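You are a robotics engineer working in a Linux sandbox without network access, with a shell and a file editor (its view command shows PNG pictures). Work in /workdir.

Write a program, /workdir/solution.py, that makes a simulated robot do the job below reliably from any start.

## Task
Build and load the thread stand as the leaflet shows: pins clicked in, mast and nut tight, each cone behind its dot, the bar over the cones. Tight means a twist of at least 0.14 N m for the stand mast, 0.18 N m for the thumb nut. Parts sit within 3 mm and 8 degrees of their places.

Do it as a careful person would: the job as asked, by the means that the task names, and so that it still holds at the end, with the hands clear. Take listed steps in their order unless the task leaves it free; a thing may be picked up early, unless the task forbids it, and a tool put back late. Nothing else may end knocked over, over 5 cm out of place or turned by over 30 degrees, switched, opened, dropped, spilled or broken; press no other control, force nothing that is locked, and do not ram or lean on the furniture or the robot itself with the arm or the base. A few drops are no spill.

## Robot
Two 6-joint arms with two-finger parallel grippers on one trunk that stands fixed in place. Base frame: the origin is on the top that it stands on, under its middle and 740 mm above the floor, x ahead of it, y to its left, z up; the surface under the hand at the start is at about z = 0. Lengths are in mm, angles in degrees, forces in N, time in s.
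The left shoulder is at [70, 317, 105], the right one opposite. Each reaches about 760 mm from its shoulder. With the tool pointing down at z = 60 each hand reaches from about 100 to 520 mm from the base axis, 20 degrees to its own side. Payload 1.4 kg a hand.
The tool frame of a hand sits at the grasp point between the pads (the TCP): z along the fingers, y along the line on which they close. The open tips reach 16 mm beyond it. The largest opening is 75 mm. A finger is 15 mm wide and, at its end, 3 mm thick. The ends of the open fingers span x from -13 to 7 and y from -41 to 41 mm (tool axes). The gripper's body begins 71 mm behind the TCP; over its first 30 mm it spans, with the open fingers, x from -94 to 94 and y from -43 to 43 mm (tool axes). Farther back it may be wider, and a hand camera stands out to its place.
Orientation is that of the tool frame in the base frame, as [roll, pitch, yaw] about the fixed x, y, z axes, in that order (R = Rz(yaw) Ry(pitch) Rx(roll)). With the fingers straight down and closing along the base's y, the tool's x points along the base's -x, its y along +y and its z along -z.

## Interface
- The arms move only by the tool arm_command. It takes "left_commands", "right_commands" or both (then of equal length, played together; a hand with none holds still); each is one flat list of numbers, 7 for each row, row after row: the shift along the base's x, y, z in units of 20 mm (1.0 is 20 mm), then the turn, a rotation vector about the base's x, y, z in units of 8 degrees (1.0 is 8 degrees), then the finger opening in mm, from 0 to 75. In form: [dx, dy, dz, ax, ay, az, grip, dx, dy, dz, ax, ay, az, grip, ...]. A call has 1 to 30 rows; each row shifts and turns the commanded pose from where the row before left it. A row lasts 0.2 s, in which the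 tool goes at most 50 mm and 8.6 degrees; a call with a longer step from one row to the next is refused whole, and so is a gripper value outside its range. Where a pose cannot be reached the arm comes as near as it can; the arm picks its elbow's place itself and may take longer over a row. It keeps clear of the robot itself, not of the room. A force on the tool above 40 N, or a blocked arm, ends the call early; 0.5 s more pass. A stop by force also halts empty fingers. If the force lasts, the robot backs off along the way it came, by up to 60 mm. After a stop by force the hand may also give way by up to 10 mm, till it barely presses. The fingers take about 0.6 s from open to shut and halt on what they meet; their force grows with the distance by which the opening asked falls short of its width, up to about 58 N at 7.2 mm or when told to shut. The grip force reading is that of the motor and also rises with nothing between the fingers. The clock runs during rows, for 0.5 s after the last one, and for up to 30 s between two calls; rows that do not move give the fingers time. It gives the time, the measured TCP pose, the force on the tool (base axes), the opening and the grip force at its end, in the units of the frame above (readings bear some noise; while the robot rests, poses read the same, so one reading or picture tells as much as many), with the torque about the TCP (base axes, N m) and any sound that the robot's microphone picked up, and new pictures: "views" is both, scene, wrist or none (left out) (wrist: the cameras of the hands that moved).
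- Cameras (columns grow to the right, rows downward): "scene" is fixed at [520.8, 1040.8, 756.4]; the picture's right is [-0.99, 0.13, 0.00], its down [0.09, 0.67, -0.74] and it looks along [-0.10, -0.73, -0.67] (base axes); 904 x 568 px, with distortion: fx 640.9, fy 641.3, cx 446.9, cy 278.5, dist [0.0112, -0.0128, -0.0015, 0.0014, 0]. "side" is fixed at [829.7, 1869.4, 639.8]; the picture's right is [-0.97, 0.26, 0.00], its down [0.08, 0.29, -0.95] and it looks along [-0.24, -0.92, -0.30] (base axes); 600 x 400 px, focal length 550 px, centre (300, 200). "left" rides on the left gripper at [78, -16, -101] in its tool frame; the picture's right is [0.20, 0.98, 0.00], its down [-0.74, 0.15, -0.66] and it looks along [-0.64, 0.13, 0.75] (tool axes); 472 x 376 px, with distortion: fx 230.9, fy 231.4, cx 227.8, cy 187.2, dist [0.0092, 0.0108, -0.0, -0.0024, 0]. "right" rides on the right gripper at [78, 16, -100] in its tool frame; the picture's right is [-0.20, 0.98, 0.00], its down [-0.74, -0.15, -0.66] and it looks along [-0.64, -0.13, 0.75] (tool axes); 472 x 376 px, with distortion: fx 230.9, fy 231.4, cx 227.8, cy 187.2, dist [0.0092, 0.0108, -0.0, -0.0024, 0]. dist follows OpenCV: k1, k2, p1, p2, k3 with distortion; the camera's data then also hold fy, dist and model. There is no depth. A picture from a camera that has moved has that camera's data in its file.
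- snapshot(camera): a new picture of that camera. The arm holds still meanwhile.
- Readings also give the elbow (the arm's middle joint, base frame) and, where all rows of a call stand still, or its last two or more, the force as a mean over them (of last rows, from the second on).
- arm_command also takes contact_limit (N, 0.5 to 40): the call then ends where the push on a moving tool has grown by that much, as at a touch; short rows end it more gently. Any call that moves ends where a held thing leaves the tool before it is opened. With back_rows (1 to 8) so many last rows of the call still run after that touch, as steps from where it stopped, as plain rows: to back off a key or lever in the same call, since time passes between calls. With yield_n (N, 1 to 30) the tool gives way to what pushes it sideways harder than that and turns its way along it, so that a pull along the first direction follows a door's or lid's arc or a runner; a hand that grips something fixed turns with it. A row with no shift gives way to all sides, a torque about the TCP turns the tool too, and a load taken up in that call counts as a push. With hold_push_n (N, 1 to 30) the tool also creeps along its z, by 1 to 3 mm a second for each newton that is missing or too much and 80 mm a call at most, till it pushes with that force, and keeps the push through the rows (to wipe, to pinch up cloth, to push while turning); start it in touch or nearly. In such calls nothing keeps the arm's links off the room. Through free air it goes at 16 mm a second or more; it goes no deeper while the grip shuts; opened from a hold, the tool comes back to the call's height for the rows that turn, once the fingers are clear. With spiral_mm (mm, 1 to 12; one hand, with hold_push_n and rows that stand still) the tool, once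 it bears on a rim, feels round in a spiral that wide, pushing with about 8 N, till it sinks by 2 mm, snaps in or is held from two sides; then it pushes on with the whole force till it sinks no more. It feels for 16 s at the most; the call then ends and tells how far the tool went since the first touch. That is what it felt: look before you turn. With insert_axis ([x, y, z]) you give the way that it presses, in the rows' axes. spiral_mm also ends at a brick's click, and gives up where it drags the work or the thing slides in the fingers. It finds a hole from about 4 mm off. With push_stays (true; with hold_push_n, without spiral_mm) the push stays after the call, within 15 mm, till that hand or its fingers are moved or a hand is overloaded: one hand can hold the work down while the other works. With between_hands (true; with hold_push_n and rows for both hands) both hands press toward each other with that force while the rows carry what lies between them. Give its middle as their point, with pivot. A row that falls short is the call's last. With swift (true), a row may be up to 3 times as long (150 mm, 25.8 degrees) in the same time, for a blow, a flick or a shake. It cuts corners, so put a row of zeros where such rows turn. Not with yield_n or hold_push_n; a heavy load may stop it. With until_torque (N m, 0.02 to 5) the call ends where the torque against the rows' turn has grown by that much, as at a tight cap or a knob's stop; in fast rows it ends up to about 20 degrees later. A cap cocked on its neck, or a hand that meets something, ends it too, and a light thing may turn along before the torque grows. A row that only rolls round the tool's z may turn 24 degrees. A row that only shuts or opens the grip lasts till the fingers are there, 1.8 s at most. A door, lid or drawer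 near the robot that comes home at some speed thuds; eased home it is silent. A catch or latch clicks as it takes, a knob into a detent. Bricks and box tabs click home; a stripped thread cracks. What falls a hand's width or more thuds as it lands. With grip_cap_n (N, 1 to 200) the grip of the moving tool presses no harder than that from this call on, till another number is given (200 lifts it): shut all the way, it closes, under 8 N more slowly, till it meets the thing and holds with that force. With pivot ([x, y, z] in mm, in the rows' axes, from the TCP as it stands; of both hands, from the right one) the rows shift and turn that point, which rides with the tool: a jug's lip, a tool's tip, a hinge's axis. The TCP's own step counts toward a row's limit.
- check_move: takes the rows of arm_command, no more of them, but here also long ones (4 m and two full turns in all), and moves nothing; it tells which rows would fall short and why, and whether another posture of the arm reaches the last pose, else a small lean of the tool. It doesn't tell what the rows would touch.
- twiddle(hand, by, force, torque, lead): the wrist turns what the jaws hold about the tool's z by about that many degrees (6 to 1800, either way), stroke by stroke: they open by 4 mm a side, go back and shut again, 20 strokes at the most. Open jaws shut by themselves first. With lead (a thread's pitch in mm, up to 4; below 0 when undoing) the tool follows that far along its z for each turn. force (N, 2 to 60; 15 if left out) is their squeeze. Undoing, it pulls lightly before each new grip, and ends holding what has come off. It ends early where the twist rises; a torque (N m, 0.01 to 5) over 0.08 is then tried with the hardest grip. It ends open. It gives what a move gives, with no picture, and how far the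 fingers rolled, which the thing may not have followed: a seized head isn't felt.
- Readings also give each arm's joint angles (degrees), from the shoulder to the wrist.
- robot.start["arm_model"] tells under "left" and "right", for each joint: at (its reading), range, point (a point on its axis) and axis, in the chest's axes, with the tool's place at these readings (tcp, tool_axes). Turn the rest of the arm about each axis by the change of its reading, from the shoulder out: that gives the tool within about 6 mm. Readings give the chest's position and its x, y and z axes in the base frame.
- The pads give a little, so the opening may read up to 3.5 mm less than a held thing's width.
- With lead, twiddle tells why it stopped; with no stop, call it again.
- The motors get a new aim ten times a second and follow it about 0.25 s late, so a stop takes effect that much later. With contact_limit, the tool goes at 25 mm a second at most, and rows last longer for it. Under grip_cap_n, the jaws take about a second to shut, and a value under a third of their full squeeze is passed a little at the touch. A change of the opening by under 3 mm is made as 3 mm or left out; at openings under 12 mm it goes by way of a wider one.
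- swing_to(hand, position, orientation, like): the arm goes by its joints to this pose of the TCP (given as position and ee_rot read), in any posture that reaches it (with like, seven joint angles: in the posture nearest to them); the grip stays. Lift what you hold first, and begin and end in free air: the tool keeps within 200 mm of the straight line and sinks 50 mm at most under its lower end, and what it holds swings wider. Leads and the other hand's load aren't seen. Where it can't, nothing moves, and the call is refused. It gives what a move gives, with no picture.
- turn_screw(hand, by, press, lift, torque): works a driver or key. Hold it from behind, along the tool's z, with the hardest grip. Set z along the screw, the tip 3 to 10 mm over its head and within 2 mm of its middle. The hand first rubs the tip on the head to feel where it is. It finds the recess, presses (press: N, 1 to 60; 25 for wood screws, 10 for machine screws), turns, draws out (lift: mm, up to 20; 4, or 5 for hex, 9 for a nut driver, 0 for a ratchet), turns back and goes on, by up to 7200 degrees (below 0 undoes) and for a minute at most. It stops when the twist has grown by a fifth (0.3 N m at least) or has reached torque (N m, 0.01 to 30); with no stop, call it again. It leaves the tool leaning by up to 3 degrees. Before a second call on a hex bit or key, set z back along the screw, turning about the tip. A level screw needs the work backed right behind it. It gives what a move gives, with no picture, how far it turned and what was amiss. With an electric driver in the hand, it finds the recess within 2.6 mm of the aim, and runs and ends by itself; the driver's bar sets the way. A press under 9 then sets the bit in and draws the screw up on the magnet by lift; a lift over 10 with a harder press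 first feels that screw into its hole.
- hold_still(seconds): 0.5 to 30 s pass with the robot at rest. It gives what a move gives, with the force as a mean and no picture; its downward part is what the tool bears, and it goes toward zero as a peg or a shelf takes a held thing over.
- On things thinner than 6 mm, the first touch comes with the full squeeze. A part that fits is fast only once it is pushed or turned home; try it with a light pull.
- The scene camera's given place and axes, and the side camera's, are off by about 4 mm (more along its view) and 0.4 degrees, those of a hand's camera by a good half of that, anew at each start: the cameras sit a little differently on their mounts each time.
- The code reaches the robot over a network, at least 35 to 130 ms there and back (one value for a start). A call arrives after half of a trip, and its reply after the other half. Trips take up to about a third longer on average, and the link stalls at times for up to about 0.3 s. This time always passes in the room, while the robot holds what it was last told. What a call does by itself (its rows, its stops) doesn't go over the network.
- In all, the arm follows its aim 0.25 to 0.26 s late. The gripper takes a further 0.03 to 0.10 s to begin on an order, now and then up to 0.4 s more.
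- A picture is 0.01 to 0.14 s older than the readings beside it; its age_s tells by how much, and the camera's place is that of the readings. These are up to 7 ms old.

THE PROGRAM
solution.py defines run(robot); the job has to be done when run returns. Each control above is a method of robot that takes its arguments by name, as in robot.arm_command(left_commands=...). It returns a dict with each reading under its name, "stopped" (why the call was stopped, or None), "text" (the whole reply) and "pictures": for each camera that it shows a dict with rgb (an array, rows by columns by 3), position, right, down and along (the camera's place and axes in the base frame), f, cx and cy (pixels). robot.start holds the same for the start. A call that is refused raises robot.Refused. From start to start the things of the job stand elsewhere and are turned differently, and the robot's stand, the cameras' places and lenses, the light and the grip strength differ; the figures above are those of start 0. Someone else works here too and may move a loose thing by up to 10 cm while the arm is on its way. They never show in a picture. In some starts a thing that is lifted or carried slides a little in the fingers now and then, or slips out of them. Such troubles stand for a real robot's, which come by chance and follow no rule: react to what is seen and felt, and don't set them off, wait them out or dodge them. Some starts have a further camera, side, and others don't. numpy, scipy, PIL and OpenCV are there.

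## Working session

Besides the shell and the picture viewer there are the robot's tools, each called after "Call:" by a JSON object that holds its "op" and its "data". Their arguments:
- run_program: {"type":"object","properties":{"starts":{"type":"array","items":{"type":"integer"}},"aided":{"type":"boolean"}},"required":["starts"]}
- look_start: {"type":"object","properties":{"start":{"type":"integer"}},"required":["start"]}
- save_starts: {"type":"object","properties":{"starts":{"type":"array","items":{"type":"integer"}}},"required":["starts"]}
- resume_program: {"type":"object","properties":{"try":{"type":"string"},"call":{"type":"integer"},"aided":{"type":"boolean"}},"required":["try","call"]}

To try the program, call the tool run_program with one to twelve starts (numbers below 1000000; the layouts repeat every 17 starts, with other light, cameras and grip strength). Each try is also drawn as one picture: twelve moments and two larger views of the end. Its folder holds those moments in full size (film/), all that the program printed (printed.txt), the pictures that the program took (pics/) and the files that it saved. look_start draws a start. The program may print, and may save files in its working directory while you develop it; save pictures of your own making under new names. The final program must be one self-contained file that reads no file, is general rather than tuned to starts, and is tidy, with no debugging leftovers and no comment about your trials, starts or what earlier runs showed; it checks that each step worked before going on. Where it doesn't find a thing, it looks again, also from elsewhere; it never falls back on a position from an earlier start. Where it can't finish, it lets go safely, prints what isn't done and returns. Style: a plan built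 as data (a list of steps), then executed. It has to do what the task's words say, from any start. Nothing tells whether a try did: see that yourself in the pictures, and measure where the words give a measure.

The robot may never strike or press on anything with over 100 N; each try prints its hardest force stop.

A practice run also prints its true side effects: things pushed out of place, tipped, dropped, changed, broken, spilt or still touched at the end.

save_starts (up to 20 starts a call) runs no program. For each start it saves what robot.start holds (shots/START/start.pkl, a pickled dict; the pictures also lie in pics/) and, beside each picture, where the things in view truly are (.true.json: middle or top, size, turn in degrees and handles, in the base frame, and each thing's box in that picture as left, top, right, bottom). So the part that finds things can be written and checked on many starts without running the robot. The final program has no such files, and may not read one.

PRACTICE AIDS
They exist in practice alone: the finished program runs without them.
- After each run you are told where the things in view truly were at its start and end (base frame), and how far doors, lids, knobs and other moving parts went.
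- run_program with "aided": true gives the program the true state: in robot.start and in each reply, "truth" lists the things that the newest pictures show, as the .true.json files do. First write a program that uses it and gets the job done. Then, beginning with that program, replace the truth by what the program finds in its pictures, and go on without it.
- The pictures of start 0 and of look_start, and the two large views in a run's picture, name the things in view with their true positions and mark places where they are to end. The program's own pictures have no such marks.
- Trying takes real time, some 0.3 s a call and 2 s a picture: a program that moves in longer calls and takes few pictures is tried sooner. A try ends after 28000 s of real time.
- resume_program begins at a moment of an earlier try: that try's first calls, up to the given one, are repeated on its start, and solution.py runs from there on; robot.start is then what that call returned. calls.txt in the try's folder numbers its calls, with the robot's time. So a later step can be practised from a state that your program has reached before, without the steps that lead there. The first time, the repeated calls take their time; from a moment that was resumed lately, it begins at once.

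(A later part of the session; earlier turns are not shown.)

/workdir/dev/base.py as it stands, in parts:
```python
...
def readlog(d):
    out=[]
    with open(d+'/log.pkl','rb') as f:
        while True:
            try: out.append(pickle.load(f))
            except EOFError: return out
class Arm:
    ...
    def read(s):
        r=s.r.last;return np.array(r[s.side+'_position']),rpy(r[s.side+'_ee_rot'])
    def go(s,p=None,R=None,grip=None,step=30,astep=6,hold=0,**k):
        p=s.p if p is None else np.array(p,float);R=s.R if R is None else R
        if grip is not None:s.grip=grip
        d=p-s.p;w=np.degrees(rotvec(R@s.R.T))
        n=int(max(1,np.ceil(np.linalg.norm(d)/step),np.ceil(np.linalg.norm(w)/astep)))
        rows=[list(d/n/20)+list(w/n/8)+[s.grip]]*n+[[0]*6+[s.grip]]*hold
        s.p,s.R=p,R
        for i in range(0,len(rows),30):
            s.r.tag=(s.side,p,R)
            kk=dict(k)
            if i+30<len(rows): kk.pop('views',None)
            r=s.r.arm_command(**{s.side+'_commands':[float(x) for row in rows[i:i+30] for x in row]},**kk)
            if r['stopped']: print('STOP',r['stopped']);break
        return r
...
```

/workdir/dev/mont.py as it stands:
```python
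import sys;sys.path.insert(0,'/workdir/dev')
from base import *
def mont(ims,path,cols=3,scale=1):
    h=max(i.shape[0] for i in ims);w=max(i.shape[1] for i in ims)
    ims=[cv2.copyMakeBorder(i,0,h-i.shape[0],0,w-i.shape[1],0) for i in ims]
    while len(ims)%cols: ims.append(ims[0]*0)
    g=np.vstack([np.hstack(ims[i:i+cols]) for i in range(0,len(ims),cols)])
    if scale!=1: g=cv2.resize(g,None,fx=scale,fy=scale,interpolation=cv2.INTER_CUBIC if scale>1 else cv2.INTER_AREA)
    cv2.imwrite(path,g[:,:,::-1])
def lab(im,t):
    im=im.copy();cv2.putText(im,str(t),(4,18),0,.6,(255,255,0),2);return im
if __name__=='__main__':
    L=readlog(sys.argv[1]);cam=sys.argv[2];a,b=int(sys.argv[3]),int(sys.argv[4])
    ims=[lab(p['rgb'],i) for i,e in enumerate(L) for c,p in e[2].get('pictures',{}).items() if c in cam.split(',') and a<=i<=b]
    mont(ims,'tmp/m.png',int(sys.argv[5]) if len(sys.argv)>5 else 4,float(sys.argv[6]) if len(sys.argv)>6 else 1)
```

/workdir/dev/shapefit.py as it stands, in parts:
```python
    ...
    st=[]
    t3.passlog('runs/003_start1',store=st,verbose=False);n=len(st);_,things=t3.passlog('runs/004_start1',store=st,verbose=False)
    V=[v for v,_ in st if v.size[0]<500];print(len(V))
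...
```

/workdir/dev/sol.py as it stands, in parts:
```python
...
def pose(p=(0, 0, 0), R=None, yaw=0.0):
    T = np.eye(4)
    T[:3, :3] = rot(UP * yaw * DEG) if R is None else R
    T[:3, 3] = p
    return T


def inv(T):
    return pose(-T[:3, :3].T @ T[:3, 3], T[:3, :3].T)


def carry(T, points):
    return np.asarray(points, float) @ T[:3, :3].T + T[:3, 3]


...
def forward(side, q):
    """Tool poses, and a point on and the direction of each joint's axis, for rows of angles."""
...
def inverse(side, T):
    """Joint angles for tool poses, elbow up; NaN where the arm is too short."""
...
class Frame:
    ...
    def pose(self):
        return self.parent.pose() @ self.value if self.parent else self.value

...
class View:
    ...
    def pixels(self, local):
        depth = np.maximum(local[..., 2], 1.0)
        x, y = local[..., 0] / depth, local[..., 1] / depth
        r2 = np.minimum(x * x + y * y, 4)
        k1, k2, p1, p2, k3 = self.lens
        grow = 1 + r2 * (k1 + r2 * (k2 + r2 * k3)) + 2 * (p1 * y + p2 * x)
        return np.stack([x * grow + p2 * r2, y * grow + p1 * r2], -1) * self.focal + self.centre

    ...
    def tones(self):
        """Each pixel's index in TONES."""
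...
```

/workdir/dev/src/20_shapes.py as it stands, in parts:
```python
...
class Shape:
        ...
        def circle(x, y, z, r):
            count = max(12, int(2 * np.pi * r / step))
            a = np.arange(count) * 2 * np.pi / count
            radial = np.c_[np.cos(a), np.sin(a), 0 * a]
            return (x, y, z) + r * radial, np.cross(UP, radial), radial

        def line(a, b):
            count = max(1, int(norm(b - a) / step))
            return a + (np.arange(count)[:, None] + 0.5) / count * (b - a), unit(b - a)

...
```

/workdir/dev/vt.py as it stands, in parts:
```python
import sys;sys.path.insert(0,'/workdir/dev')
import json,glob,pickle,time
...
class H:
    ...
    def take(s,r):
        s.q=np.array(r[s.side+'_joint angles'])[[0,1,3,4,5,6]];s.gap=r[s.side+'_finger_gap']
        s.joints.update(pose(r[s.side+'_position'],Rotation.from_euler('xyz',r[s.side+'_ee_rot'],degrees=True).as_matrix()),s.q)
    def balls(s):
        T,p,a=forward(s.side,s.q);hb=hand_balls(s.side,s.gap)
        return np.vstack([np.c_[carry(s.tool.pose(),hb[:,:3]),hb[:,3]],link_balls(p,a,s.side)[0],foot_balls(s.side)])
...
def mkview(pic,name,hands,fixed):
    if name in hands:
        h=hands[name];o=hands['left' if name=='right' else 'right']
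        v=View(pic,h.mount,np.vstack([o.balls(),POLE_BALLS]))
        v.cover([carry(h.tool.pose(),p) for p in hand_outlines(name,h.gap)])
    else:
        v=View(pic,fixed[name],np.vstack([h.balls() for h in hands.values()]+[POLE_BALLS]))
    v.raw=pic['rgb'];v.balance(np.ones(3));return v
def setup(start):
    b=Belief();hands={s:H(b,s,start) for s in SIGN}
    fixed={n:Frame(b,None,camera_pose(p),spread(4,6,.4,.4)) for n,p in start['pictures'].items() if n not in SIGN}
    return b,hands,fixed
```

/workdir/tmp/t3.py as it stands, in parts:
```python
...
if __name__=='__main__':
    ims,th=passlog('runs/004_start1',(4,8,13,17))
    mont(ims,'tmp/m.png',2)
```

View /workdir/tmp/m.png

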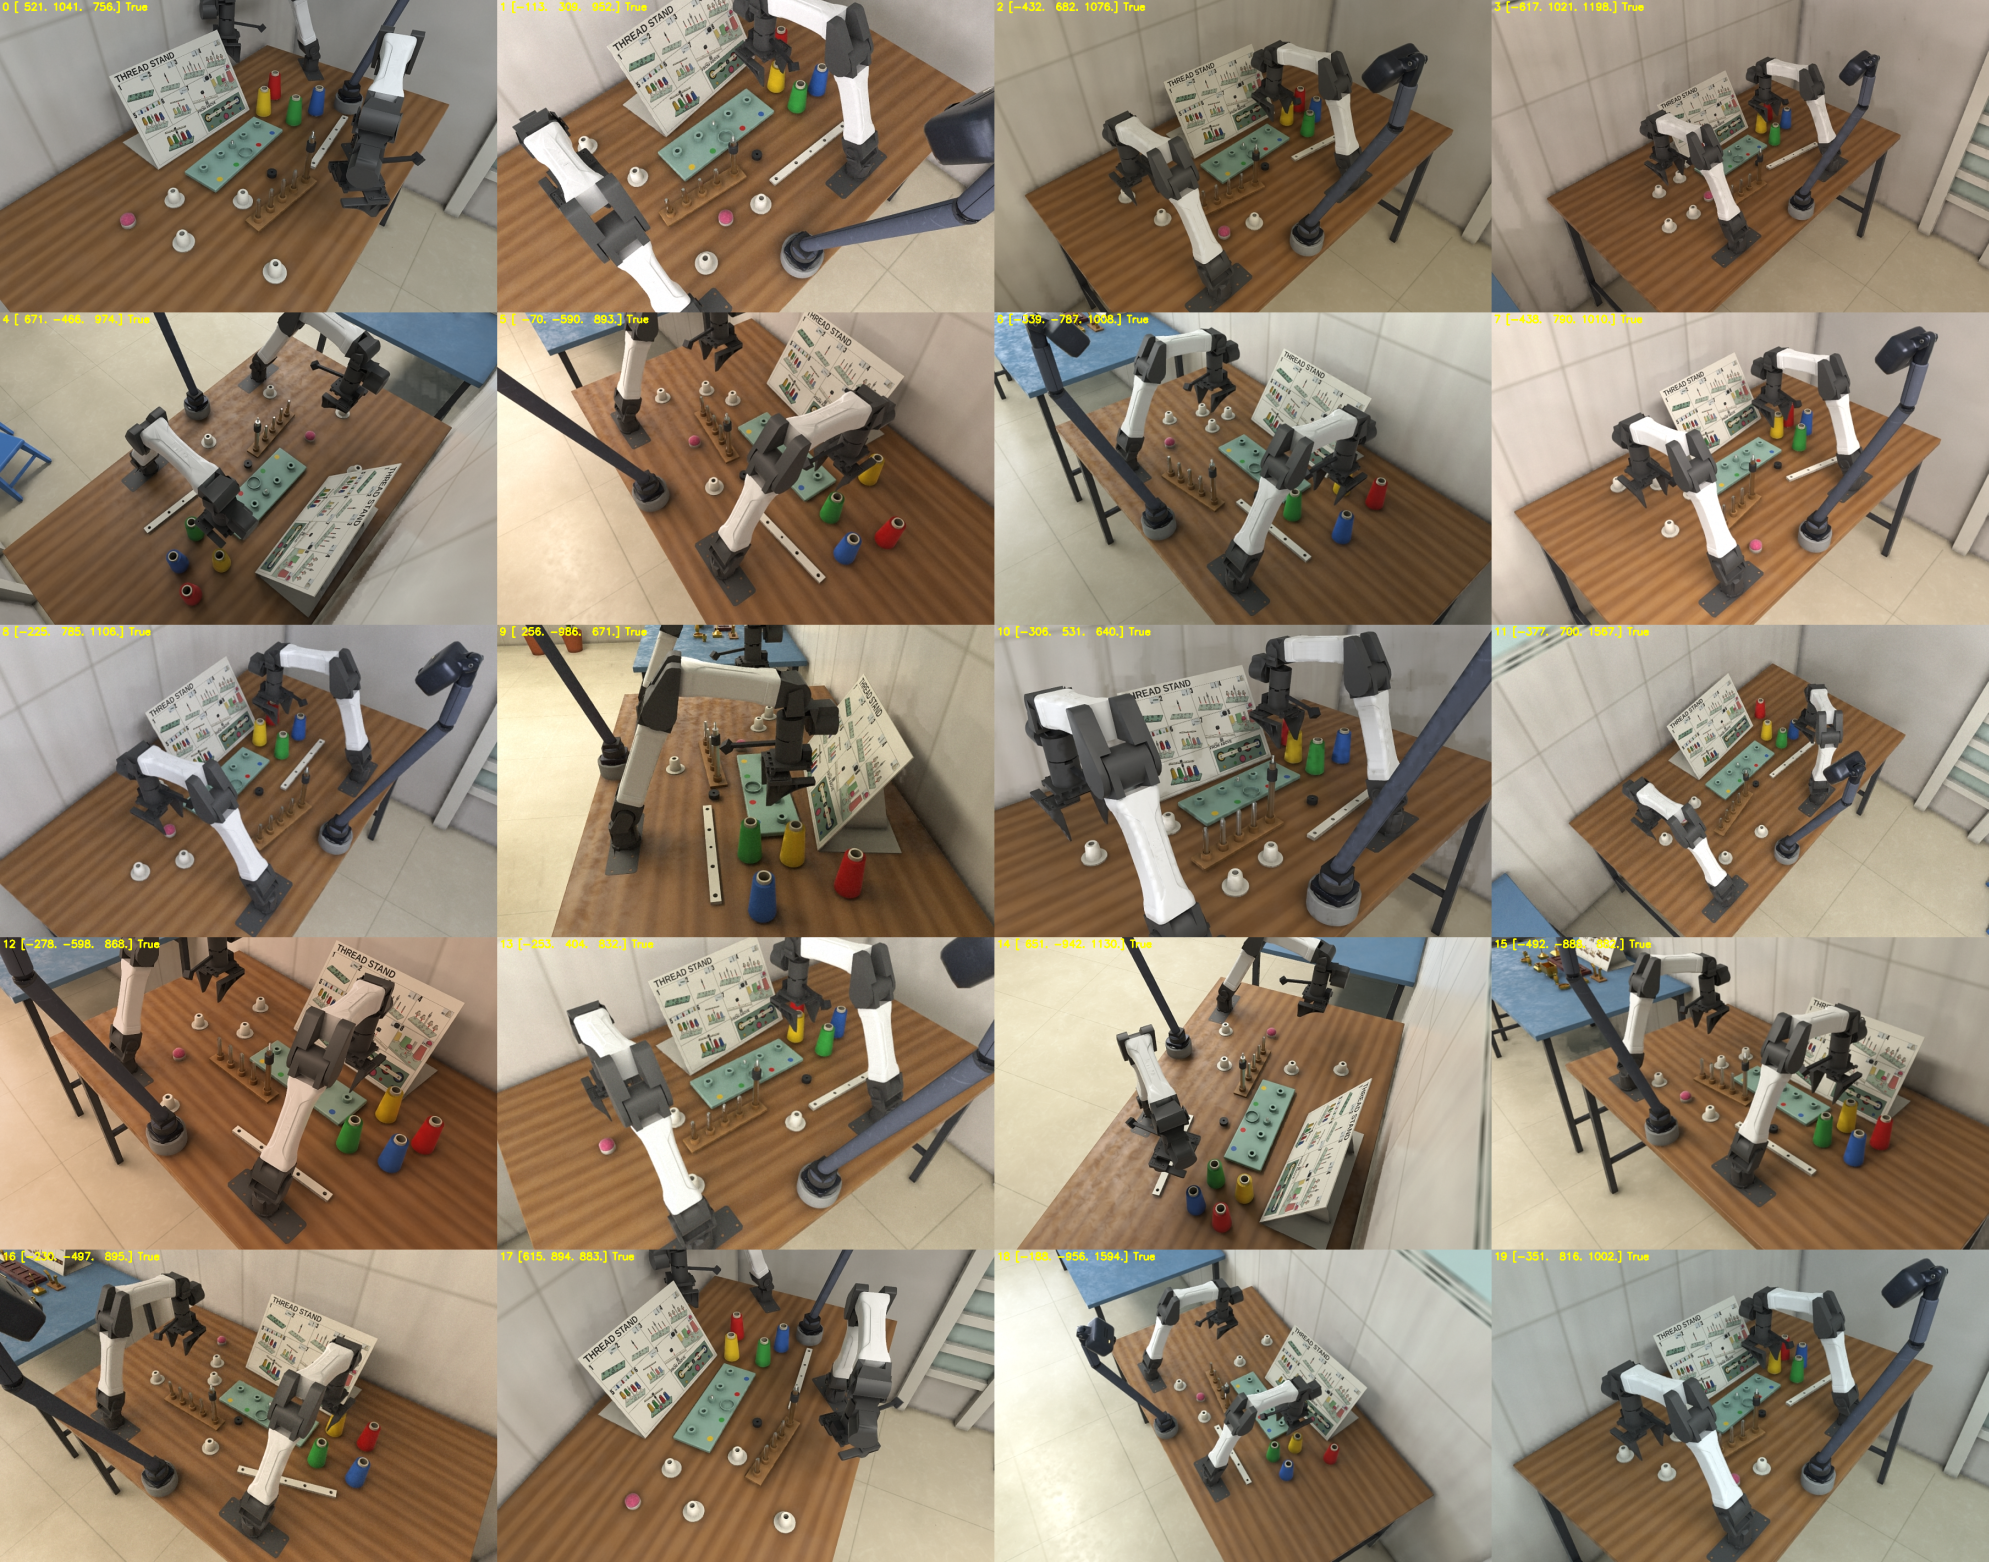

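```bash
cd /workdir && cat > tmp/t6.py <<'EOF'
import sys;sys.path.insert(0,'/workdir/dev')
from vt import *
D=[]
for d in ('runs/003_start1','runs/004_start1'):
  L=readlog(d);prev={}
  for i,(name,k,r,tag) in enumerate(L):
    if name!='arm_command' or tag is None: continue
    s,p,R=tag
    if d.endswith('004_start1') and s=='right' and i>=13: continue
    T=pose(r[s+'_position'],Rotation.from_euler('xyz',r[s+'_ee_rot'],degrees=True).as_matrix())
    q=inverse(s,T)[0];c=inverse(s,pose(p,R))[0]
    _,P,A=forward(s,q)
    tau=(np.cross(A[0],(T[:3,3]-P[0])/1000)@r[s+'_force'])+A[0]@r[s+'_torque']
    mv=q-prev.get(s,q);prev[s]=q
    D.append(np.r_[c-q,tau,mv,q])
D=np.array(D);D=D[np.abs(D[:,:6]).max(1)<3];print(len(D))
import matplotlib;matplotlib.use('Agg');import matplotlib.pyplot as plt
f,ax=plt.subplots(2,6,figsize=(20,7))
for j in range(6):
    ax[0,j].plot(D[:,j],D[:,6+j],'.');ax[1,j].plot(np.arcsinh(D[:,12+j]*2),D[:,j],'.')
    a=np.polyfit(D[:,j],D[:,6+j],1);print(j,a,np.std(D[:,6+j]-np.polyval(a,D[:,j]))/abs(a[0]))
plt.tight_layout();plt.savefig('tmp/m.png',dpi=80)
EOF
python3 tmp/t6.py
```

```text
84Traceback (most recent call last):
  File "/workdir/tmp/t6.py", line 17, in <module>
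    import matplotlib;matplotlib.use('Agg');import matplotlib.pyplot as plt
    ^^^^^^^^^^^^^^^^^
ModuleNotFoundError: No module named 'matplotlib'
```

```bash
cd /workdir && cat > dev/plot.py <<'EOF'
import numpy as np,cv2
def plot(series,title='',size=(330,300),lines=False):
    im=np.full((size[1],size[0],3),255,np.uint8);X=np.concatenate([s[0] for s in series]);Y=np.concatenate([s[1] for s in series])
    x0,x1,y0,y1=X.min(),X.max()+1e-9,Y.min(),Y.max()+1e-9
    f=lambda x,y:(int(35+(x-x0)/(x1-x0)*(size[0]-45)),int(size[1]-20-(y-y0)/(y1-y0)*(size[1]-45)))
    cv2.line(im,f(x0,0),f(x1,0),(200,200,200));cv2.line(im,f(0,y0),f(0,y1),(200,200,200))
    for (x,y),c in zip(series,[(200,0,0),(0,140,0),(0,0,220),(200,120,0),(150,0,150),(0,150,150)]*3):
        P=[f(a,b) for a,b in zip(x,y)]
        for p in P: cv2.circle(im,p,2,c,-1)
        if lines: cv2.polylines(im,[np.array(P)],False,c)
    for t,p in ((title,(60,14)),('%.3g'%y1,(0,28)),('%.3g'%y0,(0,size[1]-22)),('%.3g'%x0,(30,size[1]-4)),('%.3g'%x1,(size[0]-45,size[1]-4))): cv2.putText(im,t,p,0,.42,(0,0,0))
    return im
EOF
python3 - <<'EOF'
s=open('/workdir/tmp/t6.py').read()
s=s[:s.index('import matplotlib')]+'''from plot import plot
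for j in range(6):
    a=np.polyfit(D[:,j],D[:,6+j],1);print(j,a,np.std(D[:,6+j]-np.polyval(a,D[:,j]))/abs(a[0]))
mont([plot([(D[:,j],D[:,6+j])],f'tau vs lag {j}') for j in range(6)]+[plot([(np.arcsinh(D[:,12+j]*2),D[:,j])],f'lag vs move {j}') for j in range(6)],'tmp/m.png',6)
'''
open('/workdir/tmp/t6.py','w').write(s)
EOF
python3 tmp/t6.py
```

```text
84
0 [-0.38 -0.  ] 0.5868687213467223
1 [0.55 0.13] 0.615051425169629
2 [-1.3   0.02] 0.48798954402779404
3 [0.65 0.05] 0.8893760497391434
4 [0.03 0.03] 3.552776877334654
5 [-0.11 -0.  ] 0.565800480171434
```

View /workdir/tmp/m.png

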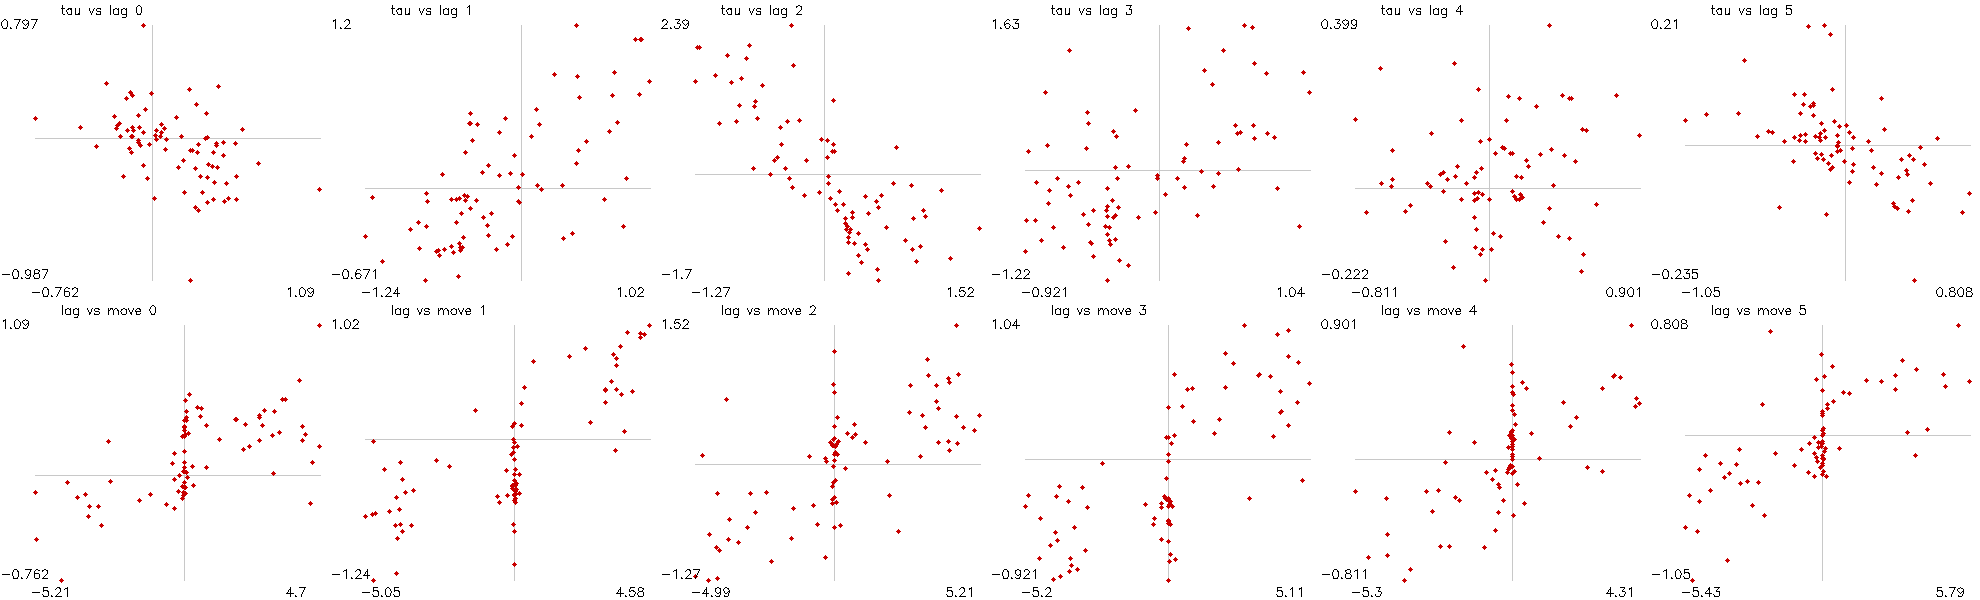

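```bash
cd /workdir && cat > tmp/t7.py <<'EOF'
import sys;sys.path.insert(0,'/workdir/dev')
from vt import *
PAL=np.array([(130,90,50),(128,128,128),(0,255,200),(255,255,0),(0,160,0),(255,0,0),(0,0,255),(255,0,255),(255,255,255),(0,0,0)],np.uint8)
ims=[]
for n in (0,4,9,12,18,2):
    r=pickle.load(open(f'shots/{n}/start.pkl','rb'));b,hands,fixed=setup(r)
    v=mkview(r['pictures']['scene'],'scene',hands,fixed)
    im=PAL[v.tones()].copy()
    loc=carry(inv(v.pose()),v.balls[:,:3])
    for p,l,rr in zip(v.pixels(loc),loc,v.balls[:,3]):
        if rr>15: cv2.circle(im,(int(p[0]),int(p[1])),int(rr/l[2]*v.focal[0]),(255,128,0))
    ims.append(lab(im,n))
mont(ims,'tmp/m.png',2)
EOF
python3 tmp/t7.py
```

```text
(no output)
```

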